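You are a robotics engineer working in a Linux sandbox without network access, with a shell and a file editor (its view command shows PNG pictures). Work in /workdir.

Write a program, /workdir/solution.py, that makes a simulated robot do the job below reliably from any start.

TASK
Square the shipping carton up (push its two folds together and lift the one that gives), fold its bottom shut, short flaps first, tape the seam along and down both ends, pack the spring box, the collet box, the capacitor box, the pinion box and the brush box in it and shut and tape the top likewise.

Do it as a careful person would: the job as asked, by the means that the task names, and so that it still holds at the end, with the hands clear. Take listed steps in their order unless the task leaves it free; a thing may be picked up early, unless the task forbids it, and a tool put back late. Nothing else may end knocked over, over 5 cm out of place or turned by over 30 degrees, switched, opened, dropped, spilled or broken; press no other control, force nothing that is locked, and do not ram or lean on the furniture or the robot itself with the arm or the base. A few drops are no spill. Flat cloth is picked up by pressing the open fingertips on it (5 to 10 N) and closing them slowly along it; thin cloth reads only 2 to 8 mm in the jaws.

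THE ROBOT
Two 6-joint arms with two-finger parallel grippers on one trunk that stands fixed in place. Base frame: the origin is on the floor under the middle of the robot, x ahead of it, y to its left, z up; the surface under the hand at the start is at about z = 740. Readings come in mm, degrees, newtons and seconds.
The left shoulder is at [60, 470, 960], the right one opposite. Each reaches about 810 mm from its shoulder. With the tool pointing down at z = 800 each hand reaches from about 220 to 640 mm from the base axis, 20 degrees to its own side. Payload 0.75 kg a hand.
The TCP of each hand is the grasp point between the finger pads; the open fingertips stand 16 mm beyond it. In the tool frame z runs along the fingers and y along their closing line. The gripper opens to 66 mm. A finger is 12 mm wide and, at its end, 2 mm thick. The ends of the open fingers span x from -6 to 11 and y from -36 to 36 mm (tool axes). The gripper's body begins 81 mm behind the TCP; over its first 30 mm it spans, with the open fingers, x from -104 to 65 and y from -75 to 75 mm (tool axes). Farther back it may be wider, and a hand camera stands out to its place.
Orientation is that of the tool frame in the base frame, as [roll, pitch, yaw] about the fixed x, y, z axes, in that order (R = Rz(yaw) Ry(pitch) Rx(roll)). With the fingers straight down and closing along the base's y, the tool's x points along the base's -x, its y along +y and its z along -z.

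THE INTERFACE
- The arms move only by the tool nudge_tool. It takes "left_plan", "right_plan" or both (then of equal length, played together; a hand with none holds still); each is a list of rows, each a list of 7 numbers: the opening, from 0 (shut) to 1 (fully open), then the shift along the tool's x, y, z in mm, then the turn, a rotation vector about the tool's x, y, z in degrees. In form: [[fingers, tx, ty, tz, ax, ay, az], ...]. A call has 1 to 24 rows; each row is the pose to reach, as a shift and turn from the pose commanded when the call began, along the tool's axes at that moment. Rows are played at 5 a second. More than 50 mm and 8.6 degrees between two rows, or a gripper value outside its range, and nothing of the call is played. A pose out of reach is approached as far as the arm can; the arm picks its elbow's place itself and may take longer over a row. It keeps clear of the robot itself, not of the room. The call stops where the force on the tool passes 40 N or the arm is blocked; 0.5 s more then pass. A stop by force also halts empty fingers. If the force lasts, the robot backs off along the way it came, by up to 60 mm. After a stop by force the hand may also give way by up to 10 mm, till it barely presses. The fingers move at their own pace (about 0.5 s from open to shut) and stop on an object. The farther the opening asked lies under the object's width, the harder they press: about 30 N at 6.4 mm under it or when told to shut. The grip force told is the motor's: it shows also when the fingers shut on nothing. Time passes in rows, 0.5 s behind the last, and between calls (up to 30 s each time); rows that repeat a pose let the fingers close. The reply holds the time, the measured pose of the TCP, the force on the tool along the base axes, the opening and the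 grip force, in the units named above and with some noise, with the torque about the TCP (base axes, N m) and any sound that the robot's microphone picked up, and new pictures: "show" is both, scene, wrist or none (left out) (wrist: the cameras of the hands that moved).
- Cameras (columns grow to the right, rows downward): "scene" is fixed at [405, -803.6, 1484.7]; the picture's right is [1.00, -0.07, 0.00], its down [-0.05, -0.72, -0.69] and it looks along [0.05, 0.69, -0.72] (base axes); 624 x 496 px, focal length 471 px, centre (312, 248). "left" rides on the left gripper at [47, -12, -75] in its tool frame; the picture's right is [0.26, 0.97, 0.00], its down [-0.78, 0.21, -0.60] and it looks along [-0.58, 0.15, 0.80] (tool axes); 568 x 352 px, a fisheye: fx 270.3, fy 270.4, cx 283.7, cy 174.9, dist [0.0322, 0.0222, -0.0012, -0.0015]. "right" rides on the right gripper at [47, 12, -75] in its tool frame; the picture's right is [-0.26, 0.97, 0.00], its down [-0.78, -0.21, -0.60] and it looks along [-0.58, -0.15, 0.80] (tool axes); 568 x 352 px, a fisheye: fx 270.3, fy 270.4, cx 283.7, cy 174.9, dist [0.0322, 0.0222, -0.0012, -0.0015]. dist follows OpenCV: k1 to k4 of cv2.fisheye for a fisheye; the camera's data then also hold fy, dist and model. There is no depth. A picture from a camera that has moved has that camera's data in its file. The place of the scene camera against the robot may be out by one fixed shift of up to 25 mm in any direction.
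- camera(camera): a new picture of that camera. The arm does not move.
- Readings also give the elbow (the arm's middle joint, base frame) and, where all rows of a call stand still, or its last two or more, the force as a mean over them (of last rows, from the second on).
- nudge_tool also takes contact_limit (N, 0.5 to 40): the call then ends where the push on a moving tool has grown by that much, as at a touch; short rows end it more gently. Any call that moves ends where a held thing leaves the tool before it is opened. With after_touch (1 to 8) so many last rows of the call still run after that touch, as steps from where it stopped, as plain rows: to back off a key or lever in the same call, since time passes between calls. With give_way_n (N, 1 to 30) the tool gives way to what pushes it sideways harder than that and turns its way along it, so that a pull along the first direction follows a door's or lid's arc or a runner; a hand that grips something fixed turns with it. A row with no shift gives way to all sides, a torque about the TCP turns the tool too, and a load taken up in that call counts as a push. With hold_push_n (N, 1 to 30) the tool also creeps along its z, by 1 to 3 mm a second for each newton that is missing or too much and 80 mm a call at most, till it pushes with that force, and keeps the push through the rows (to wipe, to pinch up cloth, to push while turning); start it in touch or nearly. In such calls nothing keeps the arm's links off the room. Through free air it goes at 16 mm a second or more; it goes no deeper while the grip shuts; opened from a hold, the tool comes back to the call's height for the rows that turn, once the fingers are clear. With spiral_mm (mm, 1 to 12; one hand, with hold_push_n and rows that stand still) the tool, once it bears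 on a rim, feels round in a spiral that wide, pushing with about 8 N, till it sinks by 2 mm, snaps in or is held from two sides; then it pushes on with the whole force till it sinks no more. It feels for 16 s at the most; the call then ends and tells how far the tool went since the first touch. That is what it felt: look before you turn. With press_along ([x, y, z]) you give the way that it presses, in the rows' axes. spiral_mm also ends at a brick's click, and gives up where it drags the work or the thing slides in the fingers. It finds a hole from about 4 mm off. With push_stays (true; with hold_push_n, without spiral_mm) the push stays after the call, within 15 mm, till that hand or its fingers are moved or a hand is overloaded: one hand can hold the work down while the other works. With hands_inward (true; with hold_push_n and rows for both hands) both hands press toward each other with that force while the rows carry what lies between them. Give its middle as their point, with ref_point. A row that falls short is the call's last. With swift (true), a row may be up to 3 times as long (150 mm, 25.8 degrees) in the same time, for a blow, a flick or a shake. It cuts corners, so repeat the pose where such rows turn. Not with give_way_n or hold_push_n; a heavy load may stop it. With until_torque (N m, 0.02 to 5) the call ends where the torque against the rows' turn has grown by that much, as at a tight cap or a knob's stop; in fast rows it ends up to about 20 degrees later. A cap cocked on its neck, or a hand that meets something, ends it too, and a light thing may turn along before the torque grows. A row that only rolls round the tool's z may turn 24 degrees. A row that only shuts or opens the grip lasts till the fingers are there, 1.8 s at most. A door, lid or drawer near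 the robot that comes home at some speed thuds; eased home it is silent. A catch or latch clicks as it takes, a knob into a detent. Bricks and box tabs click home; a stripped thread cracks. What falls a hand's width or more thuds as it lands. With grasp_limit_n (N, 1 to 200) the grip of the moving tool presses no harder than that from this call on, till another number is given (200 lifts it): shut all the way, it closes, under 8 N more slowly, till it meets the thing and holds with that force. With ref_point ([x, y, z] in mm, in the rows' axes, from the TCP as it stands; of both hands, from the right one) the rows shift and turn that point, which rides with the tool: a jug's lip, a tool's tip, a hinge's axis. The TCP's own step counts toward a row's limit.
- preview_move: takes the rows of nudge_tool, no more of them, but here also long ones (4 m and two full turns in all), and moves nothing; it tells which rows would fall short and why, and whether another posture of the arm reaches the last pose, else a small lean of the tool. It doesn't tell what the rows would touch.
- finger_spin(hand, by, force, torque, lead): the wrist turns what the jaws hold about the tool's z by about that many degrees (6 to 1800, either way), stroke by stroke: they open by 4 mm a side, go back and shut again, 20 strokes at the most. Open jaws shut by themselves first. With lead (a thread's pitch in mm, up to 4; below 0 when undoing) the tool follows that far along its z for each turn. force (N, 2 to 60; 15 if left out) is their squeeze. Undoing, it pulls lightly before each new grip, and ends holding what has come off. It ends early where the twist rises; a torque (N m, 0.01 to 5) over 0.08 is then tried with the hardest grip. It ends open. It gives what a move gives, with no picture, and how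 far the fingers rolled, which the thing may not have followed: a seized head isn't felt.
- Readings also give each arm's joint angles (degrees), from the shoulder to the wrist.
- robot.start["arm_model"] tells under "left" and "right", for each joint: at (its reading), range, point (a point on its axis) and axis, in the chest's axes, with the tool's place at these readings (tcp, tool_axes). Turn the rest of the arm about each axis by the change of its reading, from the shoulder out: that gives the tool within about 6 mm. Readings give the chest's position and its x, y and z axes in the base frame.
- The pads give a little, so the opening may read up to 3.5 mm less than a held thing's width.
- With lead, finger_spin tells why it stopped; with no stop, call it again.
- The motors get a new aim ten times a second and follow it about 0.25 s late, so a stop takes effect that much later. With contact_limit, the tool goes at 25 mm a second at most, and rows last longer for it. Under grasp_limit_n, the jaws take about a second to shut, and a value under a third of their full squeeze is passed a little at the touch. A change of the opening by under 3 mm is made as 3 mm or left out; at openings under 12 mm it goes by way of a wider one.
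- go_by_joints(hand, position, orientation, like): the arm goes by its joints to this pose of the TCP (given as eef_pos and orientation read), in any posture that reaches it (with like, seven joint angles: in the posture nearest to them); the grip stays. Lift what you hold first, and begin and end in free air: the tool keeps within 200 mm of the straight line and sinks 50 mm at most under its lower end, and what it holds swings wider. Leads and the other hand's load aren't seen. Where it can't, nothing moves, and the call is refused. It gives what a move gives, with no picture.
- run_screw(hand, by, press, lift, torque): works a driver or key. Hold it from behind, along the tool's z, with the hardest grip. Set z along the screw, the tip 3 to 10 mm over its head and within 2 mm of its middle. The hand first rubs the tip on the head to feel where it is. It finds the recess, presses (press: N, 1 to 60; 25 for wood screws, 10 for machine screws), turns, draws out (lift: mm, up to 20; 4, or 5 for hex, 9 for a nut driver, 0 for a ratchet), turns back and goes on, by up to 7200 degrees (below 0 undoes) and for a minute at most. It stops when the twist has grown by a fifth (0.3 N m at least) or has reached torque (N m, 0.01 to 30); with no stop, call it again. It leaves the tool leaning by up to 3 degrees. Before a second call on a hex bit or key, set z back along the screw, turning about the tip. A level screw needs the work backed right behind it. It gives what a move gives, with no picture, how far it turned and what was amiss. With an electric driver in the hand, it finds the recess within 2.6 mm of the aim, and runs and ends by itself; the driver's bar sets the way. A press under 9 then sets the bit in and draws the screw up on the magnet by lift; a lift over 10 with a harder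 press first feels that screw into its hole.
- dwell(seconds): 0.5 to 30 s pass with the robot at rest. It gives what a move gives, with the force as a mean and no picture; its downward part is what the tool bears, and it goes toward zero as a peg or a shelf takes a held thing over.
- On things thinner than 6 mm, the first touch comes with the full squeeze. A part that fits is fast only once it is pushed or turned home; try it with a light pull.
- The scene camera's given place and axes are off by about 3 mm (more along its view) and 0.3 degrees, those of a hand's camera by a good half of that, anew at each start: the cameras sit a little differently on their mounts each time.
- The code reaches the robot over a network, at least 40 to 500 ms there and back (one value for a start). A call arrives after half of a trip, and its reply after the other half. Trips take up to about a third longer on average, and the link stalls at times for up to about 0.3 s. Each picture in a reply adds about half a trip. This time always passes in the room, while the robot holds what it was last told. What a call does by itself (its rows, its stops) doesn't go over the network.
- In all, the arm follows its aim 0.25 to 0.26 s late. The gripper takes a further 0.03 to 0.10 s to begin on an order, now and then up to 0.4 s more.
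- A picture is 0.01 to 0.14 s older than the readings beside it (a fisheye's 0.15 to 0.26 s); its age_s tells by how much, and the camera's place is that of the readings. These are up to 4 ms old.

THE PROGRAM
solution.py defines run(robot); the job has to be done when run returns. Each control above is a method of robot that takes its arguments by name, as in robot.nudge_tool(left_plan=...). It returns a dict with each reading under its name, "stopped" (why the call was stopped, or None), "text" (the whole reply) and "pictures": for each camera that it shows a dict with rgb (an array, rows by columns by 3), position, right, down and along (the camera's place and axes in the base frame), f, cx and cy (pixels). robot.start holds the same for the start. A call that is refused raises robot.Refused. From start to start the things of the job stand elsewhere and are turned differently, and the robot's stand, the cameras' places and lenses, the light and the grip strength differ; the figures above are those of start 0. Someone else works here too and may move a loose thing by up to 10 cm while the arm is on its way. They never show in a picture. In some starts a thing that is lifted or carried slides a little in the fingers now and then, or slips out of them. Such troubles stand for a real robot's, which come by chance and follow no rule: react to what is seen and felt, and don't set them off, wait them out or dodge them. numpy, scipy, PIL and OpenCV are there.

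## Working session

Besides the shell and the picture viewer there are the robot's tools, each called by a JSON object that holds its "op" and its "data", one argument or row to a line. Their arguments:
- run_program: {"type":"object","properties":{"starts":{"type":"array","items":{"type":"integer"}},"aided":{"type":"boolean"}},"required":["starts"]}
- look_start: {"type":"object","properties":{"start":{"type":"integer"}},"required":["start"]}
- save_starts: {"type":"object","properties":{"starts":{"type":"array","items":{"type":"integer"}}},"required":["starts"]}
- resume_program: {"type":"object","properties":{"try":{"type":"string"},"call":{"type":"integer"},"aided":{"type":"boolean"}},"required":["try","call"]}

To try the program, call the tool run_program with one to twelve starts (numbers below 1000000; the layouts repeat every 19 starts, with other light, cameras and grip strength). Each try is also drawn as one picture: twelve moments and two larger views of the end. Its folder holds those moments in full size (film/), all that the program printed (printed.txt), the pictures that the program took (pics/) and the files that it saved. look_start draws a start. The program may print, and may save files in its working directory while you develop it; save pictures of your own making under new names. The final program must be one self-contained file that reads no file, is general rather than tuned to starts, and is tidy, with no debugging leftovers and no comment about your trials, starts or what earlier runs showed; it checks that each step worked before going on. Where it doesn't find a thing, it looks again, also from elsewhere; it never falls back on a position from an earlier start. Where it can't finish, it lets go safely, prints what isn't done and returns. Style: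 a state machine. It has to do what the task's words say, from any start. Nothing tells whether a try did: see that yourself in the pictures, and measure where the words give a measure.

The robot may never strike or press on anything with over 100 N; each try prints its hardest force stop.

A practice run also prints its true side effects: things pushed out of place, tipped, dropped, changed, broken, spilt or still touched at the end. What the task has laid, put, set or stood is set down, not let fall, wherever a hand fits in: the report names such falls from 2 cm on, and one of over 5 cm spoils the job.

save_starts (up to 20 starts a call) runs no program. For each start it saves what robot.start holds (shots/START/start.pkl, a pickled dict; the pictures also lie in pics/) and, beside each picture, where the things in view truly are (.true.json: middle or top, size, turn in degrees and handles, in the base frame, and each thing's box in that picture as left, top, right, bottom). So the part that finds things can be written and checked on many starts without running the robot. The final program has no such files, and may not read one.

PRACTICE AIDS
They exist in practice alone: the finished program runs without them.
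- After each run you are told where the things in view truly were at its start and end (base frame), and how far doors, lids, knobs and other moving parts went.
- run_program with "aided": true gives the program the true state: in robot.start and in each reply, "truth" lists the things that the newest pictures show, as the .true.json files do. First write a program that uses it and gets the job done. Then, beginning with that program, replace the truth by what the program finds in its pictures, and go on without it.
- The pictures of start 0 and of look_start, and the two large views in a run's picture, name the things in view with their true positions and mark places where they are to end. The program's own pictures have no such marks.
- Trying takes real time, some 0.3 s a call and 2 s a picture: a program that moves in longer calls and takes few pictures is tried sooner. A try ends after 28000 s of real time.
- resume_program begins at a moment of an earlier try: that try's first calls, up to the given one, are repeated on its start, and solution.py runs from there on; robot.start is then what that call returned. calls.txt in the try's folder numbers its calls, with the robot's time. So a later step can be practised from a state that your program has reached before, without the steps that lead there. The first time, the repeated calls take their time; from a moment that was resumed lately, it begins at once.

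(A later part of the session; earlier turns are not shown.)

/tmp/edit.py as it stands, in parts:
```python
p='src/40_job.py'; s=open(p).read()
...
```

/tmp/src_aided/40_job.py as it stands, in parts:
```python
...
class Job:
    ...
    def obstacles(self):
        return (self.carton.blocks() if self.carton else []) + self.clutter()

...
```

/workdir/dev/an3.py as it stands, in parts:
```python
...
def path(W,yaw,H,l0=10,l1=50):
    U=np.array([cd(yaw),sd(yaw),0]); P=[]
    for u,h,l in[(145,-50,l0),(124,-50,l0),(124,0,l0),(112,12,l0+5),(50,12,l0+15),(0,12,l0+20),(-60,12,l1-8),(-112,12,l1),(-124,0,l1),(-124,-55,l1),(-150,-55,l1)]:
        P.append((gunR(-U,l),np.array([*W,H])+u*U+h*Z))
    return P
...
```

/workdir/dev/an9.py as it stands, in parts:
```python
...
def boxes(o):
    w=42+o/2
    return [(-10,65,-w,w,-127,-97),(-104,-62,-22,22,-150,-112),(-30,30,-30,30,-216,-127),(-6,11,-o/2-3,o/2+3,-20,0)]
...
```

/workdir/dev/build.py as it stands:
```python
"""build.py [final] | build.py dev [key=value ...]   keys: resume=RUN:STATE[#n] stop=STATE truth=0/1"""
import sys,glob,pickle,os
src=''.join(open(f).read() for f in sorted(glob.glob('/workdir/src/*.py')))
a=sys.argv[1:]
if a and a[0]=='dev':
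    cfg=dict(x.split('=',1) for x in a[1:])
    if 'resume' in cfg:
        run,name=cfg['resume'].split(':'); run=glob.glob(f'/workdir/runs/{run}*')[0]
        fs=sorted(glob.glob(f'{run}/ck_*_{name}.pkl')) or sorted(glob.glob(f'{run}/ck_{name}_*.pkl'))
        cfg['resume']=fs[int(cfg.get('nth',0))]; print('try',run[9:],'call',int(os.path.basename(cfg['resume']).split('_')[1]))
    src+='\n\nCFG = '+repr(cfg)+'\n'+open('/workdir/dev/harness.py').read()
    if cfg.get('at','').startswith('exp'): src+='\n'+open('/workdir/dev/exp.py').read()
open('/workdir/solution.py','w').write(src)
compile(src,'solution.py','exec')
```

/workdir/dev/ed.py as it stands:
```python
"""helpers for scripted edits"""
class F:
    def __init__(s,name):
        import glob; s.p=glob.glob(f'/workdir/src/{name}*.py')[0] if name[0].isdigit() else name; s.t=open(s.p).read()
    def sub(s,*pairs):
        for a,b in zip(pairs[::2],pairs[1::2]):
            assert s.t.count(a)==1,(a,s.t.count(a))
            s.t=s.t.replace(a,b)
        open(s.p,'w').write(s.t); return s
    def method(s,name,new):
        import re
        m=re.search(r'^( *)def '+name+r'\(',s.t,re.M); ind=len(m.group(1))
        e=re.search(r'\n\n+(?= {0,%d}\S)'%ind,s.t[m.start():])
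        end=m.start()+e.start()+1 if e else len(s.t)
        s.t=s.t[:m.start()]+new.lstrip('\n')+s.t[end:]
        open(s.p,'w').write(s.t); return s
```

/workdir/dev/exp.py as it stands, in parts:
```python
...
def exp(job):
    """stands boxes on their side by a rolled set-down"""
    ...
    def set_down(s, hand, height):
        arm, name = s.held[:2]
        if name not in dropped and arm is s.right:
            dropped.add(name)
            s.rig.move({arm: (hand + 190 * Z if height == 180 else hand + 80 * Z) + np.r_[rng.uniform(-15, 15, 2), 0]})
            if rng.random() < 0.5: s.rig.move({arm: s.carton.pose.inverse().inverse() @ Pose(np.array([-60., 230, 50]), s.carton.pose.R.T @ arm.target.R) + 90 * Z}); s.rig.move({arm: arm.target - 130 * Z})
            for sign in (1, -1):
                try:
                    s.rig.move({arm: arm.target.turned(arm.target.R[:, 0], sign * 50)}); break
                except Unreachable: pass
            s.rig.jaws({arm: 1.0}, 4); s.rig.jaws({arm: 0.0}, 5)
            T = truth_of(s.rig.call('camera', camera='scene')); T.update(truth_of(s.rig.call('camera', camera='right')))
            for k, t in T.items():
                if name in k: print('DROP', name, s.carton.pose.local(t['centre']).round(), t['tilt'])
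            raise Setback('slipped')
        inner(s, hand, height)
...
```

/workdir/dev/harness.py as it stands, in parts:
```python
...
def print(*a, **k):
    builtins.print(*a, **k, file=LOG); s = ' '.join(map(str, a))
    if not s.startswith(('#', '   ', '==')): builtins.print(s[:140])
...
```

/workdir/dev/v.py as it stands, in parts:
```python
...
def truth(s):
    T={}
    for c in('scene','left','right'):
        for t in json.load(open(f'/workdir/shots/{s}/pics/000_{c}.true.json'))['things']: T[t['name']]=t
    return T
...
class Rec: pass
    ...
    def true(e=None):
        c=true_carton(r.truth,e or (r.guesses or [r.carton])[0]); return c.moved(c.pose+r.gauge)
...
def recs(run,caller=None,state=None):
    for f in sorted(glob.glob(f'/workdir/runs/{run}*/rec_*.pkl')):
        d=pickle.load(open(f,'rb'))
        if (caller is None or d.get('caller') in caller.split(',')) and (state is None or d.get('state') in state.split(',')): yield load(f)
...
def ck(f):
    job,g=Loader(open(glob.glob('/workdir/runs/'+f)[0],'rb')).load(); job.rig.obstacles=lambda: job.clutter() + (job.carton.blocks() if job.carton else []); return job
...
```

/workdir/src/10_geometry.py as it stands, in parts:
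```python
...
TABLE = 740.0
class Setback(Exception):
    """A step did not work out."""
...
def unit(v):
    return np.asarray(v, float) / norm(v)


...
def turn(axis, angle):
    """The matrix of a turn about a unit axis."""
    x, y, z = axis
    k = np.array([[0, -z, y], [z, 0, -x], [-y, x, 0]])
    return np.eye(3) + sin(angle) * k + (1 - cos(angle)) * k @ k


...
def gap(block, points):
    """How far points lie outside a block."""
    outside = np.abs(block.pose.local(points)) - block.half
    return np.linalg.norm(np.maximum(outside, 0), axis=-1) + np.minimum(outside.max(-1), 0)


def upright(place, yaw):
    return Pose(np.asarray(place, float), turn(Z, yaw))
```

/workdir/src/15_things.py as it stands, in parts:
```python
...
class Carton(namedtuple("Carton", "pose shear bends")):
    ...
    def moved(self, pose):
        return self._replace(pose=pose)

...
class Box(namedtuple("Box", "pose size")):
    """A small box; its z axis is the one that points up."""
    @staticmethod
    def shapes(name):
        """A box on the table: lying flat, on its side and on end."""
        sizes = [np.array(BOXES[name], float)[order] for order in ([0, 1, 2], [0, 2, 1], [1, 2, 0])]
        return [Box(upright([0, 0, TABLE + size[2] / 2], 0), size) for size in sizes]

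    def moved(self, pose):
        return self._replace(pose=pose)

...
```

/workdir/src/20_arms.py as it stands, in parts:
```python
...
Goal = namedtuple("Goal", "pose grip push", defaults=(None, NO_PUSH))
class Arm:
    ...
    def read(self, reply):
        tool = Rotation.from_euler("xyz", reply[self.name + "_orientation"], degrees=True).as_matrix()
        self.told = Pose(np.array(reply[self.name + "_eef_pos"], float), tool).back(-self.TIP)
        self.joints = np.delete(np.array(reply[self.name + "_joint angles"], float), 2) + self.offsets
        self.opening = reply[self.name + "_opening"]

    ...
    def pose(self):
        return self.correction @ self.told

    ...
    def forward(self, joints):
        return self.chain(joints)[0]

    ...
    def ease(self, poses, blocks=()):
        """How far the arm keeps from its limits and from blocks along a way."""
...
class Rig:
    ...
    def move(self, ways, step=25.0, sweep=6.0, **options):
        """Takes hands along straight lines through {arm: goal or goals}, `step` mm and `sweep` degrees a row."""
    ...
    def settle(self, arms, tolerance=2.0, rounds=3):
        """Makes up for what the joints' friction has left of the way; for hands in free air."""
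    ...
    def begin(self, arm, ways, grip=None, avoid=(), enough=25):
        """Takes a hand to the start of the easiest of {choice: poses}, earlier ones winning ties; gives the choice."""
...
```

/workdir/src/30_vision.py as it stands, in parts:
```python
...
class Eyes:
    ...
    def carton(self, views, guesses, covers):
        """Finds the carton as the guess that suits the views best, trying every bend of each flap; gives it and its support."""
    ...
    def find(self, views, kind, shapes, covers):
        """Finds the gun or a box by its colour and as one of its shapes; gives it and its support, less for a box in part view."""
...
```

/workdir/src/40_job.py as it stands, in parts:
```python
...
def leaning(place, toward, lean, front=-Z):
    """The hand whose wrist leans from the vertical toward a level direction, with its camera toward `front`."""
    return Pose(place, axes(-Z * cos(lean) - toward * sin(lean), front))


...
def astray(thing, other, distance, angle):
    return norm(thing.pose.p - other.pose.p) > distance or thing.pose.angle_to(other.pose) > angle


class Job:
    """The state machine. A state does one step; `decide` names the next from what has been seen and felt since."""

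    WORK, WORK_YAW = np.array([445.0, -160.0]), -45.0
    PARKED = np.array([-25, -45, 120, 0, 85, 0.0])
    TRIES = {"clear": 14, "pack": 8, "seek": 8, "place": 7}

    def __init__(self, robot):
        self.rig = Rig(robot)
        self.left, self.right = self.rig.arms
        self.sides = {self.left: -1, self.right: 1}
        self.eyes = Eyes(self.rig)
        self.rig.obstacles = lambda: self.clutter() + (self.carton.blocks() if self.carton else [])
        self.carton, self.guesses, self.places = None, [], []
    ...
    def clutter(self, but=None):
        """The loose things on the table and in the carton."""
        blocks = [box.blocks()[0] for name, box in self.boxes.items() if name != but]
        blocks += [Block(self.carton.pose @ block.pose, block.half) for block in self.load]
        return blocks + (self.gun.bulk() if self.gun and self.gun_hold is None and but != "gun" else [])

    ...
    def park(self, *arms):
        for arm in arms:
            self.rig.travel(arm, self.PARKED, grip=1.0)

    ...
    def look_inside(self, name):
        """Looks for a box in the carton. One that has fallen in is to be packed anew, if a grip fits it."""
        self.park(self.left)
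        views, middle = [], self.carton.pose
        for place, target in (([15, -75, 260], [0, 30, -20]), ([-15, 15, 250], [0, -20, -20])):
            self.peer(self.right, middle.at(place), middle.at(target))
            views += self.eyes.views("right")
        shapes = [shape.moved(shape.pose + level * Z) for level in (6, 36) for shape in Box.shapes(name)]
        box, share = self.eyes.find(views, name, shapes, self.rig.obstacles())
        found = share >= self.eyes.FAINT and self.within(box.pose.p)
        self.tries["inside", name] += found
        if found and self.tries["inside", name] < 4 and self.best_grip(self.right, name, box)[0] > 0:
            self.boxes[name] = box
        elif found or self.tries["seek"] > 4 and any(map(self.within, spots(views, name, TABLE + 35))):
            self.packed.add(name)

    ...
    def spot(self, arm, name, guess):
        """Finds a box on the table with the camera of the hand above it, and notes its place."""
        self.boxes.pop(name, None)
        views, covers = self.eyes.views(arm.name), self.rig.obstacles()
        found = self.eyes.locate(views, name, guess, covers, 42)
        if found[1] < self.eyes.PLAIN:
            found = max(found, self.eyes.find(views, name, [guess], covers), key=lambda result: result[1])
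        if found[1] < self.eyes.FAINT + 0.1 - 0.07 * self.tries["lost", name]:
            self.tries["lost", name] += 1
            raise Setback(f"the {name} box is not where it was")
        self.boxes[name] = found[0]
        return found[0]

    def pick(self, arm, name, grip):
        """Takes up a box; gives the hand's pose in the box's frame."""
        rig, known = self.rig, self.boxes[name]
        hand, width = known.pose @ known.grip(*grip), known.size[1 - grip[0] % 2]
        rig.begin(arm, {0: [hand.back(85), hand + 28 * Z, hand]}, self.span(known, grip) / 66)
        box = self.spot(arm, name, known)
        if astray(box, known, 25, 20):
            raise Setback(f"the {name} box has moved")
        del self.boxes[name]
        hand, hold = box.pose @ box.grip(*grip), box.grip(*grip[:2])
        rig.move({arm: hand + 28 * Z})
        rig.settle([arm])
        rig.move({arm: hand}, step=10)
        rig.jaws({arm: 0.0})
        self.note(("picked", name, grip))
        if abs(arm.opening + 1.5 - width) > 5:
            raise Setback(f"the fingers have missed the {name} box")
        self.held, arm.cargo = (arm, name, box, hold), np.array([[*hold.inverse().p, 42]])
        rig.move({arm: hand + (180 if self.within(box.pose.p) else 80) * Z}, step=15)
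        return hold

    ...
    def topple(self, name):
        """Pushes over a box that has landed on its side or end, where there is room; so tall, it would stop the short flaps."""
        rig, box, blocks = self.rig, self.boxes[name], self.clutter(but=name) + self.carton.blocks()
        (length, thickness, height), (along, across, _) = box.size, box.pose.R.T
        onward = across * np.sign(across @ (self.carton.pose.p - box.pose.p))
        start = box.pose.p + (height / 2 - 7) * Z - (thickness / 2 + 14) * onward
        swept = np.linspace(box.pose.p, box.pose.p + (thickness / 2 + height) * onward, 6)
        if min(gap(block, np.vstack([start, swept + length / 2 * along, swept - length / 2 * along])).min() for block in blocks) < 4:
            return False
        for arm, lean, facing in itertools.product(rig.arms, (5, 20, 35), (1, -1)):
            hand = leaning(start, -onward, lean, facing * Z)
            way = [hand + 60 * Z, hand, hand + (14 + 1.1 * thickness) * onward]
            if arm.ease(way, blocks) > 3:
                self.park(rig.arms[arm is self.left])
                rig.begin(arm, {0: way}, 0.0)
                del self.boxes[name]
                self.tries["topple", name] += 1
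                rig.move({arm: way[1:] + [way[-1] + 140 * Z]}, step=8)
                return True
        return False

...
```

{"op": "resume_program", "data": {
  "try": "runs/103_start34",
  "call": 416,
  "aided": true
}}

```text
start 34: the program ran to its end; ended at 1883 s after 364 calls; force stops 0; side effects: sp brushes was dropped, not set down; picture: runs/106_start34/film.png
truly, at the start (base frame, mm): spring box middle [331.0, 90.0, 753.0], turned 2.0 degrees; shipping carton inside top [428.0, -155.0, 818.0], turned -75.0 degrees; collet box middle [566.0, 96.0, 755.0], turned 117.0 degrees; capacitor box middle [478.0, 195.0, 756.0], turned -23.0 degrees; pinion box middle [328.0, 183.0, 758.0], turned -26.0 degrees; brush box middle [438.0, 68.0, 752.0], turned 55.0 degrees; shipping carton front bottom flap middle [385.0, -166.0, 742.0], turned to 0.0 degrees (shut 90.0, open 0.0); shipping carton left bottom flap middle [380.0, -131.0, 748.0], turned to 0.0 degrees (shut 90.0, open 0.0); shipping carton back bottom flap middle [424.0, -311.0, 751.0], turned to 0.0 degrees (shut 90.0, open 0.0); shipping carton left wall middle [459.0, -110.0, 748.0], turned to 2.0 degrees (shut 90.0, open 0.0); shipping carton right bottom flap middle [437.0, -344.0, 744.0], turned to -0.0 degrees (shut 90.0, open 0.0); shipping carton back wall middle [507.0, -288.0, 751.0], turned to 178.0 degrees (shut 90.0, open 0.0); shipping carton right wall middle [517.0, -322.0, 744.0], turned to 2.0 degrees (shut 90.0, open 0.0); shipping carton left top flap middle [539.0, -88.0, 748.0], turned to 0.0 degrees (shut 90.0, open 0.0); shipping carton front top flap middle [552.0, -121.0, 742.0], turned to 0.0 degrees (shut 90.0, open 0.0); shipping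 carton back top flap middle [591.0, -266.0, 751.0], turned to 0.0 degrees (shut 90.0, open 0.0)
truly, at the end (base frame, mm): shipping carton middle [517.0, -107.0, 790.0], turned -44.0 degrees; spring box middle [614.0, 28.0, 770.0], turned -65.0 degrees; shipping carton inside top [463.0, -162.0, 748.0], turned -44.0 degrees; collet box middle [373.0, 56.0, 755.0], turned 40.0 degrees; capacitor box middle [478.0, 195.0, 756.0], turned -23.0 degrees; pinion box middle [436.0, -197.0, 768.0], turned 42.0 degrees; brush box middle [508.0, -231.0, 759.0], turned -21.0 degrees; shipping carton back top flap middle [392.0, -244.0, 860.0], turned to -55.1 degrees (shut 90.0, open 0.0)
truly, parts that move: shipping carton front bottom flap turns from 90 (shut) to 0 (open) degrees: 0 at the start, 0 to 90.1 on the way, 90 at the end; shipping carton left bottom flap turns from 90 (shut) to 0 (open) degrees: 0 at the start, 0 to 89.8 on the way, 89.7 at the end; shipping carton back bottom flap turns from 90 (shut) to 0 (open) degrees: 0 at the start, 0 to 90.1 on the way, 90 at the end; shipping carton left wall turns from 90 (shut) to 0 (open) degrees: 2 at the start, 2 to 87.4 on the way, 87.4 at the end; shipping carton right bottom flap turns from 90 (shut) to 0 (open) degrees: -0 at the start, -0 to 89.8 on the way, 89.7 at the end; shipping carton back wall turns from 90 (shut) to 0 (open) degrees: 178 at the start, 92.6 to 178 on the way, 92.6 at the end; shipping carton right wall turns from 90 (shut) to 0 (open) degrees: 2 at the start, 2 to 87.4 on the way, 87.4 at the end; shipping carton left top flap turns from 90 (shut) to 0 (open) degrees: 0 at the start, 0 to 0.5 on the way, 0.4 at the end
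DROP pinion [ 14.   2. -28.] 176
pack: slipped
!! STOP 523 stopped in row 11 (right hand): the held thing left the tool; the commanded pose is now the measured one
pack: stopped in row 11 (right hand): the held thing left the tool; the commanded pose is now the measured one
DROP spring [-28. 245. -20.] 90
pack: slipped
pack: the spring box has moved
DROP brush [ 74. -22. -32.] 0
pack: slipped
pack: the fingers have missed the brush box
Giving up at 'pack': the spring box is not packed; the collet box is not packed; the capacitor box is not packed; the top is not shut and ta
end r=553 cpu=20
```

```bash
cd /workdir && grep -v "^   carton\|^   locate 0" runs/106_start34/log.txt | cut -c1-150 | sed 's/C\[.*b[-0-9/]* *//' | head -90
```

```text
== #416 t=1019 r=0 pack
   locate pin 0.88 d[1 2 0] y-0 
#424 ('picked', 'pinion', (0, 0, 0, 0)) l[0 1 0]o49 
#429 ('down', 'pinion') l[-1  2 -1]o49  box[-180   66  -32] y25 t0
   locate pin 0.88 d[2 1 0] y-1 
== #436 t=1065 r=31 pack
   locate pin 0.84 d[-3  1  0] y0 
#446 ('picked', 'pinion', (0, 10)) r[ 0 -1  0]o49 
DROP pinion [ 14.   2. -28.] 176
pack: slipped
== #468 t=1132 r=82 seek
   find pin 0.90 d[ 2  3 -5] y2 
   find pin 0.95 d[-3  3  1] y0 
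== #485 t=1186 r=112 pack
   locate pin 0.92 d[-3  1  1] y0 
#494 ('picked', 'pinion', (2, 0, 0, 0)) r[-2 -1 -2]o49 
#500 ('down', 'pinion') r[-1 -2 -2]o49 ox[-181   57  -25] y44 t176
   locate pin 0.92 d[-6  0  6] y1 
== #508 t=1235 r=144 pack
   locate pin 0.89 d[-6  0  6] y1 
#519 ('picked', 'pinion', (0, 10)) r[-1 -3 -1]o49 
!! STOP 523 stopped in row 11 (right hand): the held thing left the tool; the commanded pose is now the measured one
pack: stopped in row 11 (right hand): the held thing left the tool; the commanded pose is now the measured one
== #529 t=1281 r=169 seek
   find pin 0.77 d[ 1  7 -7] y45 
   find pin 0.75 d[-3  1 -1] y38 
== #545 t=1322 r=195 pack
   locate pin 0.87 d[ 0  2 -1] y40 
#553 ('picked', 'pinion', (0, 10)) r[-2  0 -1]o35 thud
#560 ('down', 'pinion') r[-1 -1 -1]o35 ox[  2 -44 -17] y-41 t93
== #568 t=1365 r=227 pack
   locate spr 0.91 d[3 2 0] y-1 
#575 ('picked', 'spring', (0, 0, 0, 0)) l[0 1 1]o39 
#580 ('down', 'spring') l[-1  0  1]o39  box[-210   92  -37] y-44 t0
   locate spr 0.91 d[3 1 0] y-0 
== #586 t=1409 r=251 pack
   locate spr 0.89 d[-4  1  0] y1 
#596 ('picked', 'spring', (0, 19)) r[0 0 0]o39 
DROP spring [-28. 245. -20.] 90
pack: slipped
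== #623 t=1490 r=310 seek
   find spr 0.77 d[ 6 -3  0] y-24 
== #632 t=1518 r=326 pack
   locate spr 0.88 d[3 0 0] y-1 
pack: the spring box has moved
== #641 t=1544 r=340 pack
== #646 t=1562 r=349 seek
   find spr 0.85 d[  5  -3 -17] y-21 
== #655 t=1586 r=364 pack
   locate bru 0.90 d[3 1 0] y-0 
#663 ('picked', 'brush', (0, 0, 0, 0)) l[0 1 1]o35 
#669 ('down', 'brush') l[-2  0  0]o35 ox[-210   96  -38] y-45 t1
   locate bru 0.90 d[2 2 0] y0 
== #675 t=1636 r=394 pack
   locate bru 0.88 d[-5  1  0] y1 
#685 ('picked', 'brush', (0, 19)) r[ 0 -1  1]o35 
DROP brush [ 74. -22. -32.] 0
pack: slipped
== #709 t=1703 r=442 seek
   find bru 0.62 d[ 4  6 -1] y-17 
   find bru 0.92 d[-1  3 -1] y-0 
== #726 t=1758 r=474 pack
   locate bru 0.86 d[-2  0 -1] y0 
#734 ('picked', 'brush', (1, 12, 0, 16)) r[2 2 7]o0 thud
pack: the fingers have missed the brush box
== #740 t=1790 r=495 seek
   find bru 0.61 d[-11  -6  -1] y20 
   find bru 0.88 d[-1  2 -1] y1 
== #756 t=1830 r=521 pack
   locate col 0.90 d[ 2 -1  0] y0 
#766 ('picked', 'collet', (2, 12, 0, 0)) l[-1  0 -3]o41 
#772 ('down', 'collet') l[-1  1 -1]o41 ox[-221   93  -31] y-6 t1
   locate col 0.90 d[0 1 0] y0 
Giving up at 'pack': the spring box is not packed; the collet box is not packed; the capacitor box is not packed; the top is not shut and taped.
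end r=553 cpu=20
```

```bash
cd /workdir && python - <<'E'
import sys; sys.path.insert(0,'/workdir/dev')
from ed import F
F('15').sub('''    def shapes(name):
        """A box on the table: lying flat, on its side and on end."""''','''    def shapes(name, level=TABLE):
        """A box that rests at a level: lying flat, on its side and on end."""''','upright([0, 0, TABLE + size[2] / 2], 0)','upright([0, 0, level + size[2] / 2], 0)')
F('40').sub('''        shapes = [shape.moved(shape.pose + level * Z) for level in (6, 36) for shape in Box.shapes(name)]
        box, share = self.eyes.find(views, name, shapes, self.rig.obstacles())
''','''        box, share = self.eyes.find(views, name, Box.shapes(name, TABLE + 6) + Box.shapes(name, TABLE + 36), self.rig.obstacles())
''','''            found = max(found, self.eyes.find(views, name, [guess], covers), key=lambda result: result[1])
''','''            shapes = Box.shapes(name, guess.pose.p[2] - guess.size[2] / 2)
            found = max(found, self.eyes.find(views, name, shapes, covers), key=lambda result: result[1])
''','''        if astray(box, known, 25, 20):
            raise Setback(f"the {name} box has moved")''','''        if astray(box, known, 25, 20) or any(box.size != known.size):
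            raise Setback(f"the {name} box is not as it was")''','hand + (14 + 1.1 * thickness) * onward','hand + 56 * onward','"pack": 8','"pack": 12')
s=open('dev/exp.py').read()
s=s.replace("if name not in dropped and arm is s.right:","if name not in dropped and arm is s.right and name != 'pinion':").replace("rng.random() < 0.5","True").replace("[-60., 230, 50]","[-150., 190, 30]")
open('dev/exp.py','w').write(s)
E
python dev/build.py dev resume=103_start34:pack nth=0 at=exp stop=crease_short seed=4
```

```text
try runs/103_start34 call 416
```

{"op": "resume_program", "data": {
  "try": "runs/103_start34",
  "call": 416,
  "aided": true
}}

```text
start 34: the program ran to its end; ended at 2404 s after 593 calls; force stops 0; side effects: none; picture: runs/107_start34/film.png
truly, at the start (base frame, mm): spring box middle [331.0, 90.0, 753.0], turned 2.0 degrees; shipping carton inside top [428.0, -155.0, 818.0], turned -75.0 degrees; collet box middle [566.0, 96.0, 755.0], turned 117.0 degrees; capacitor box middle [478.0, 195.0, 756.0], turned -23.0 degrees; pinion box middle [328.0, 183.0, 758.0], turned -26.0 degrees; brush box middle [438.0, 68.0, 752.0], turned 55.0 degrees; shipping carton front bottom flap middle [385.0, -166.0, 742.0], turned to 0.0 degrees (shut 90.0, open 0.0); shipping carton left bottom flap middle [380.0, -131.0, 748.0], turned to 0.0 degrees (shut 90.0, open 0.0); shipping carton back bottom flap middle [424.0, -311.0, 751.0], turned to 0.0 degrees (shut 90.0, open 0.0); shipping carton left wall middle [459.0, -110.0, 748.0], turned to 2.0 degrees (shut 90.0, open 0.0); shipping carton right bottom flap middle [437.0, -344.0, 744.0], turned to -0.0 degrees (shut 90.0, open 0.0); shipping carton back wall middle [507.0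, -288.0, 751.0], turned to 178.0 degrees (shut 90.0, open 0.0); shipping carton right wall middle [517.0, -322.0, 744.0], turned to 2.0 degrees (shut 90.0, open 0.0); shipping carton left top flap middle [539.0, -88.0, 748.0], turned to 0.0 degrees (shut 90.0, open 0.0); shipping carton front top flap middle [552.0, -121.0, 742.0], turned to 0.0 degrees (shut 90.0, open 0.0); shipping carton back top flap middle [591.0, -266.0, 751.0], turned to 0.0 degrees (shut 90.0, open 0.0)
truly, at the end (base frame, mm): shipping carton middle [493.0, -119.0, 790.0], turned -34.0 degrees; spring box middle [377.0, -176.0, 760.0], turned 146.0 degrees; shipping carton inside top [450.0, -183.0, 748.0], turned -34.0 degrees; collet box middle [444.0, -142.0, 761.0], turned 56.0 degrees; capacitor box middle [499.0, -176.0, 763.0], turned -124.0 degrees; pinion box middle [429.0, -222.0, 761.0], turned 145.0 degrees; brush box middle [490.0, -256.0, 765.0], turned 146.0 degrees; shipping carton back top flap middle [396.0, -277.0, 860.0], turned to -55.0 degrees (shut 90.0, open 0.0); shipping carton left top flap middle [360.0, -124.0, 872.0], turned to 1.4 degrees (shut 90.0, open 0.0); shipping carton back wall middle [413.0, -251.0, 790.0], turned to 92.6 degrees (shut 90.0, open 0.0); shipping carton left wall middle [360.0, -123.0, 790.0], turned to 87.4 degrees (shut 90.0, open 0.0); shipping carton right top flap middle [546.0, -247.0, 872.0], turned to -0.0 degrees (shut 90.0, open 0.0); shipping carton front top flap middle [513.0, -89.0, 849.0], turned to -73.5 degrees (shut 90.0, open 0.0); shipping carton left bottom flap middle [392.0, -143.0, 745.0], turned to 89.7 degrees (shut 90.0, open 0.0); shipping carton back bottom flap middle [434.0, -219.0, 742.0], turned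 to 90.0 degrees (shut 90.0, open 0.0); shipping carton right wall middle [546.0, -247.0, 790.0], turned to 87.4 degrees (shut 90.0, open 0.0)
truly, parts that move: shipping carton front bottom flap turns from 90 (shut) to 0 (open) degrees: 0 at the start, 0 to 90.1 on the way, 90 at the end; shipping carton left bottom flap turns from 90 (shut) to 0 (open) degrees: 0 at the start, 0 to 89.8 on the way, 89.7 at the end; shipping carton back bottom flap turns from 90 (shut) to 0 (open) degrees: 0 at the start, 0 to 90.1 on the way, 90 at the end; shipping carton left wall turns from 90 (shut) to 0 (open) degrees: 2 at the start, 2 to 87.4 on the way, 87.4 at the end; shipping carton right bottom flap turns from 90 (shut) to 0 (open) degrees: -0 at the start, -0 to 89.8 on the way, 89.7 at the end; shipping carton back wall turns from 90 (shut) to 0 (open) degrees: 178 at the start, 92.6 to 178 on the way, 92.6 at the end; shipping carton right wall turns from 90 (shut) to 0 (open) degrees: 2 at the start, 2 to 87.4 on the way, 87.4 at the end; shipping carton left top flap turns from 90 (shut) to 0 (open) degrees: 0 at the start, 0 to 10.1 on the way, 1.4 at the end
DROP spring [-165.  206.  -38.] 0
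pack: slipped
!! 621 right hand out of reach, approached as far as the arm can: row 1 (row 1: the arm can't take that pose from this posture; short by 0.0
DROP brush [-152.  202.  -32.] 90
pack: slipped
pack: the brush box is not as it was
pack: the brush box is not as it was
pack: the brush box is not as it was
pack: the brush box is not as it was
DROP collet [-126.  212.  -36.] 0
pack: slipped
DROP capacitor [-121.  210.  -34.] 0
pack: slipped
end r=842 cpu=34
```

```bash
cd /workdir && awk '/DROP brush/{p=1} /DROP collet/{exit} p{print}' runs/107_start34/log.txt | grep -v "^   carton\|^   locate 0" | cut -c1-130 | sed 's/C\[.*b[-0-9/]* *//' | head -50; grep "carton 0" runs/107_start34/log.txt | sed 's/.*C\[/C[/' | uniq | cut -c1-70
```

```text
DROP brush [-152.  202.  -32.] 90
pack: slipped
== #637 t=1514 r=308 seek
   find bru 0.88 d[ 6 -2 -6] y16 
== #646 t=1543 r=324 pack
   locate bru 0.54 d[ 5  5 -6] y0 
   find bru 0.75 d[1 0 0] y0 
pack: the brush box is not as it was
== #655 t=1569 r=337 pack
== #660 t=1588 r=346 seek
   find bru 0.80 d[ 5 -2 -6] y15 
== #669 t=1611 r=356 pack
   locate bru 0.49 d[ 2  1 -6] y12 
   find bru 0.77 d[2 1 0] y-0 
pack: the brush box is not as it was
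== #682 t=1651 r=372 pack
== #687 t=1670 r=380 seek
   find bru 0.89 d[ 5 -2 -6] y11 
== #696 t=1693 r=393 pack
   locate bru 0.59 d[12 -3 -6] y9 
   find bru 0.75 d[2 0 0] y0 
pack: the brush box is not as it was
== #705 t=1718 r=406 pack
   locate bru 0.91 d[0 1 0] y-1 
#713 ('picked', 'brush', (0, -12, 0, 0)) l[1 0 1]o23 
#720 ('down', 'brush') l[0 0 1]o23 ox[-217  119  -32] y40 t90
   locate bru 0.93 d[3 0 0] y0 
== #726 t=1769 r=435 pack
== #731 t=1786 r=443 seek
   find bru 0.88 d[ 3 -4 -6] y-2 
== #740 t=1808 r=455 pack
   locate bru 0.67 d[-2  7 -6] y1 
   find bru 0.75 d[-3  2  0] y0 
pack: the brush box is not as it was
== #753 t=1848 r=474 pack
   locate bru 0.86 d[-4  1  0] y0 
#765 ('picked', 'brush', (2, 19)) r[ 0 -2 -1]o23 
#773 ('down', 'brush') r[ 0 -1  0]o23  box[ 71 -36 -21] y-1 t97
== #782 t=1903 r=515 pack
   locate col 0.88 d[ 1 -2  0] y0 
#793 ('picked', 'collet', (2, 12, 0, 0)) l[ 0 -1  0]o41 
#799 ('down', 'collet') l[-2  0  0]o41 ox[-218  120  -35] y-10 t0
   locate col 0.90 d[ 1 -1  0] y-0 
== #805 t=1958 r=548 pack
   locate col 0.92 d[-2  1  0] y1 
#817 ('picked', 'collet', (2, -11)) r[-1 -2 -3]o41 
C[ 450 -158  790] y-45 t0 w93 b-0/-52/0/-56 
C[ 450 -159  790] y-47 t0 w93 b-0/-55/0/-56 
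C[ 448 -161  790] y-47 t0 w93 b-0/-54/0/-56 
C[ 456 -175  790] y-40 t0 w93 b-0/-74/2/-56 
C[ 459 -172  790] y-40 t0 w93 b-0/-62/2/-55 
C[ 453 -180  790] y-35 t0 w93 b-0/-74/1/-55 
C[ 453 -180  790] y-35 t0 w93 b-0/-73/1/-55 
C[ 451 -182  790] y-34 t0 w93 b-0/-74/1/-55 
```

```bash
cd /workdir && cat > /tmp/a.py <<'E'
exec(open('/workdir/dev/v.py').read())
for r in recs('107_',caller='seek'):
    if 630<r.n<740 and len(r.views)==2: print(r.n,[(t['centre'],t['yaw'],t['tilt']) for k,t in r.truth.items() if 'brush' in k], r.true().pose.p, r.true().yaw)
job=ck('107_start34/ck_0655*'); print(job.boxes['brush'])
for l in open('/workdir/runs/107_start34/plays.txt'):
    t=eval(l)
    if 655<t[0]<=660:
        a=job.left if t[2]=='left' else job.right
        print(t[0],t[2],a.forward(np.array(t[5])).p,a.forward(np.array(t[5])).R[:,2],a.forward(np.array(t[9])).p)
E
python /tmp/a.py
```

```text
646 [([493.0, 89.0, 758.0], -36.0, 90)] [ 455.9 -175.   790.2] -40.34967383874018
669 [([464.0, 46.0, 758.0], -35.0, 90)] [ 455.9 -175.   790.2] -40.34967383874018
696 [([439.0, 10.0, 758.0], -35.0, 90)] [ 456.3 -174.8  790.2] -40.50686234206411
Box(pose=Pose(p=array([492.1,  91.7, 758. ]), R=array([[-0.8, -0.6,  0. ],
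       [ 0.6, -0.8,  0. ],
       [ 0. ,  0. ,  1. ]])), size=array([56., 24., 36.]))
656 right [ 233.6 -555.  1086.8] [ 0.3 -0.1 -0.9] [ 232.8 -555.4 1088.8]
658 left [507.2 112.9 829. ] [-0.1 -0.1 -1. ] [509.2 111.2 831.7]
660 left [474.7  67.3 909. ] [-0.1 -0.1 -1. ] [473.6  65.5 911.4]
```

```bash
cd /workdir && python - <<'E'
import sys; sys.path.insert(0,'/workdir/dev')
from ed import F
F('40').method('topple','''    def topple(self, name):
        """Tips a box over that has landed on its side or end, where there is room; so tall, it would stop the short flaps."""
        rig, box, blocks = self.rig, self.boxes[name], self.clutter(but=name) + self.carton.blocks()
        (length, thickness, height), (along, across, _) = box.size, box.pose.R.T
        onward = across * np.sign(across @ (self.carton.pose.p - box.pose.p))
        pivot, top = box.pose.p + (thickness * onward - height * Z) / 2, box.pose.p + height / 2 * Z + 2 * onward
        swept = np.linspace(top, pivot + height * onward + thickness * Z, 6)
        if min(gap(block, swept + side * length / 2 * along).min() for block in blocks for side in (-1, 1)) < 4:
            return False
        arc = [pivot + turn(np.cross(Z, onward), angle) @ (top - pivot) for angle in (0, 20, 40, 60)]
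        for arm, lean, facing in itertools.product(rig.arms, (5, 20), (1, -1)):
            way = [leaning(place, unit((arm.shoulder - top) * [1, 1, 0]), lean, facing * Z) for place in [top + 30 * Z] + arc]
            if arm.ease(way, blocks) > 3:
                self.park(rig.arms[arm is self.left])
                rig.begin(arm, {0: way}, 0.0)
                rig.settle([arm])
                del self.boxes[name]
                self.tries["topple", name] += 1
                rig.move({arm: [Goal(hand, push=-3 * Z) for hand in way[1:]] + [way[0], way[0] + 120 * Z]}, step=6)
                return True
        return False
''')
E
python dev/build.py dev resume=107_start34:pack nth=9 stop=pack after=4; ls runs/107_start34/ck_06*
```

```text
try runs/107_start34 call 655
runs/107_start34/ck_0631_inspect.pkl
runs/107_start34/ck_0637_seek.pkl
runs/107_start34/ck_0646_pack.pkl
runs/107_start34/ck_0655_pack.pkl
runs/107_start34/ck_0660_seek.pkl
runs/107_start34/ck_0669_pack.pkl
runs/107_start34/ck_0682_pack.pkl
runs/107_start34/ck_0687_seek.pkl
runs/107_start34/ck_0696_pack.pkl
```

{"op": "resume_program", "data": {
  "try": "runs/107_start34",
  "call": 655,
  "aided": true
}}

```text
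start 34: the program ran to its end; ended at 1863 s after 134 calls; force stops 1, the hardest at 40 N; side effects: sp springs was dropped, not set down; picture: runs/108_start34/film.png
truly, at the start (base frame, mm): spring box middle [331.0, 90.0, 753.0], turned 2.0 degrees; shipping carton inside top [428.0, -155.0, 818.0], turned -75.0 degrees; collet box middle [566.0, 96.0, 755.0], turned 117.0 degrees; capacitor box middle [478.0, 195.0, 756.0], turned -23.0 degrees; pinion box middle [328.0, 183.0, 758.0], turned -26.0 degrees; brush box middle [438.0, 68.0, 752.0], turned 55.0 degrees; shipping carton front bottom flap middle [385.0, -166.0, 742.0], turned to 0.0 degrees (shut 90.0, open 0.0); shipping carton left bottom flap middle [380.0, -131.0, 748.0], turned to 0.0 degrees (shut 90.0, open 0.0); shipping carton back bottom flap middle [424.0, -311.0, 751.0], turned to 0.0 degrees (shut 90.0, open 0.0); shipping carton left wall middle [459.0, -110.0, 748.0], turned to 2.0 degrees (shut 90.0, open 0.0); shipping carton right bottom flap middle [437.0, -344.0, 744.0], turned to -0.0 degrees (shut 90.0, open 0.0); shipping carton back wall middle [507.0, -288.0, 751.0], turned to 178.0 degrees (shut 90.0, open 0.0); shipping carton right wall middle [517.0, -322.0, 744.0], turned to 2.0 degrees (shut 90.0, open 0.0); shipping carton left top flap middle [539.0, -88.0, 748.0], turned to 0.0 degrees (shut 90.0, open 0.0); shipping carton front top flap middle [552.0, -121.0, 742.0], turned to 0.0 degrees (shut 90.0, open 0.0); shipping carton back top flap middle [591.0, -266.0, 751.0], turned to 0.0 degrees (shut 90.0, open 0.0)
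truly, at the end (base frame, mm): shipping carton middle [489.0, -137.0, 790.0], turned -42.0 degrees; spring box middle [356.0, -184.0, 760.0], turned 139.0 degrees; shipping carton inside top [438.0, -194.0, 748.0], turned -42.0 degrees; collet box middle [439.0, -153.0, 761.0], turned 48.0 degrees; capacitor box middle [478.0, 195.0, 756.0], turned -23.0 degrees; pinion box middle [412.0, -228.0, 761.0], turned 136.0 degrees; brush box middle [469.0, -269.0, 759.0], turned -42.0 degrees; shipping carton back top flap middle [370.0, -279.0, 860.0], turned to -55.8 degrees (shut 90.0, open 0.0); shipping carton left top flap middle [358.0, -122.0, 872.0], turned to 1.5 degrees (shut 90.0, open 0.0); shipping carton back wall middle [391.0, -256.0, 790.0], turned to 92.6 degrees (shut 90.0, open 0.0); shipping carton left wall middle [357.0, -122.0, 790.0], turned to 87.4 degrees (shut 90.0, open 0.0); shipping carton right top flap middle [523.0, -272.0, 872.0], turned to -0.0 degrees (shut 90.0, open 0.0); shipping carton front top flap middle [513.0, -111.0, 852.0], turned to -68.6 degrees (shut 90.0, open 0.0); shipping carton left bottom flap middle [387.0, -146.0, 746.0], turned to 89.7 degrees (shut 90.0, open 0.0); shipping carton back bottom flap middle [417.0, -227.0, 742.0], turned to 89.9 degrees (shut 90.0, open 0.0); shipping carton right wall middle [523.0, -272.0, 790.0], turned to 87.4 degrees (shut 90.0, open 0.0)
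truly, parts that move: shipping carton front bottom flap turns from 90 (shut) to 0 (open) degrees: 0 at the start, 0 to 90.1 on the way, 90 at the end; shipping carton left bottom flap turns from 90 (shut) to 0 (open) degrees: 0 at the start, 0 to 89.8 on the way, 89.7 at the end; shipping carton back bottom flap turns from 90 (shut) to 0 (open) degrees: 0 at the start, 0 to 90.1 on the way, 89.9 at the end; shipping carton left wall turns from 90 (shut) to 0 (open) degrees: 2 at the start, 2 to 87.4 on the way, 87.4 at the end; shipping carton right bottom flap turns from 90 (shut) to 0 (open) degrees: -0 at the start, -0 to 89.8 on the way, 89.7 at the end; shipping carton back wall turns from 90 (shut) to 0 (open) degrees: 178 at the start, 92.6 to 178 on the way, 92.6 at the end; shipping carton right wall turns from 90 (shut) to 0 (open) degrees: 2 at the start, 2 to 87.4 on the way, 87.4 at the end; shipping carton left top flap turns from 90 (shut) to 0 (open) degrees: 0 at the start, 0 to 3.2 on the way, 1.5 at the end
pack: the carton is not as it was
end r=195 cpu=11
```

```bash
cd /workdir && grep -v "^   carton\|^   locate 0" runs/108_start34/log.txt | cut -c1-130 | head -30
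```

```text
== #655 t=1565 r=0 pack
== #663 t=1589 r=12 seek
   find bru 0.90 d[ 0 -3  0] y0 
== #672 t=1611 r=26 pack
   locate bru 0.88 d[-4  2  0] y0 
#686 ('picked', 'brush', (0, 19)) r[-1  0  1]o35 C[ 438 -194  790] y-42 t0 w93 b-0/-69/2/-55
pack: the carton is not as it was
== #694 t=1659 r=60 put_back
#700 ('down', 'brush') r[ 0 -1  1]o35 C[ 438 -194  790] y-42 t0 w93 b0/-69/2/-55 box[-220  144  -38] y42 t0
   locate bru 0.88 d[-5  1  0] y-0 
== #714 t=1702 r=93 pack
   locate bru 0.88 d[-5  1  0] y-0 
#724 ('picked', 'brush', (0, 19)) r[ 0 -1 -4]o35 C[ 438 -194  790] y-42 t0 w93 b-0/-69/2/-55
#733 ('down', 'brush') r[-2 -1 -3]o35 C[ 438 -194  791] y-42 t0 w93 b-0/-69/2/-55 box[ 70 -33 -27] y-1 t7
== #742 t=1760 r=131 pack
   locate col 0.89 d[ 2 -1  0] y0 
#750 ('picked', 'collet', (2, 12, 0, 0)) l[-1 -1  0]o41 C[ 438 -194  790] y-42 t0 w93 b-0/-69/2/-56
#756 ('down', 'collet') l[1 3 0]o41 C[ 438 -194  790] y-42 t0 w93 b-1/-69/2/-56 box[-220  147  -35] y-8 t1
   locate col 0.90 d[0 0 0] y0 
== #762 t=1811 r=159 pack
   locate col 0.91 d[-2  1  0] y1 
#772 ('picked', 'collet', (2, -11)) r[ 1 -2 -2]o41 
#781 ('down', 'collet') r[-2 -1 -2]o41  box[-30  32 -25] y-1 t7
== #789 t=1862 r=195 pack
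end r=195 cpu=11
```

```bash
cd /workdir
python dev/build.py dev
```

```text
(no output)
```

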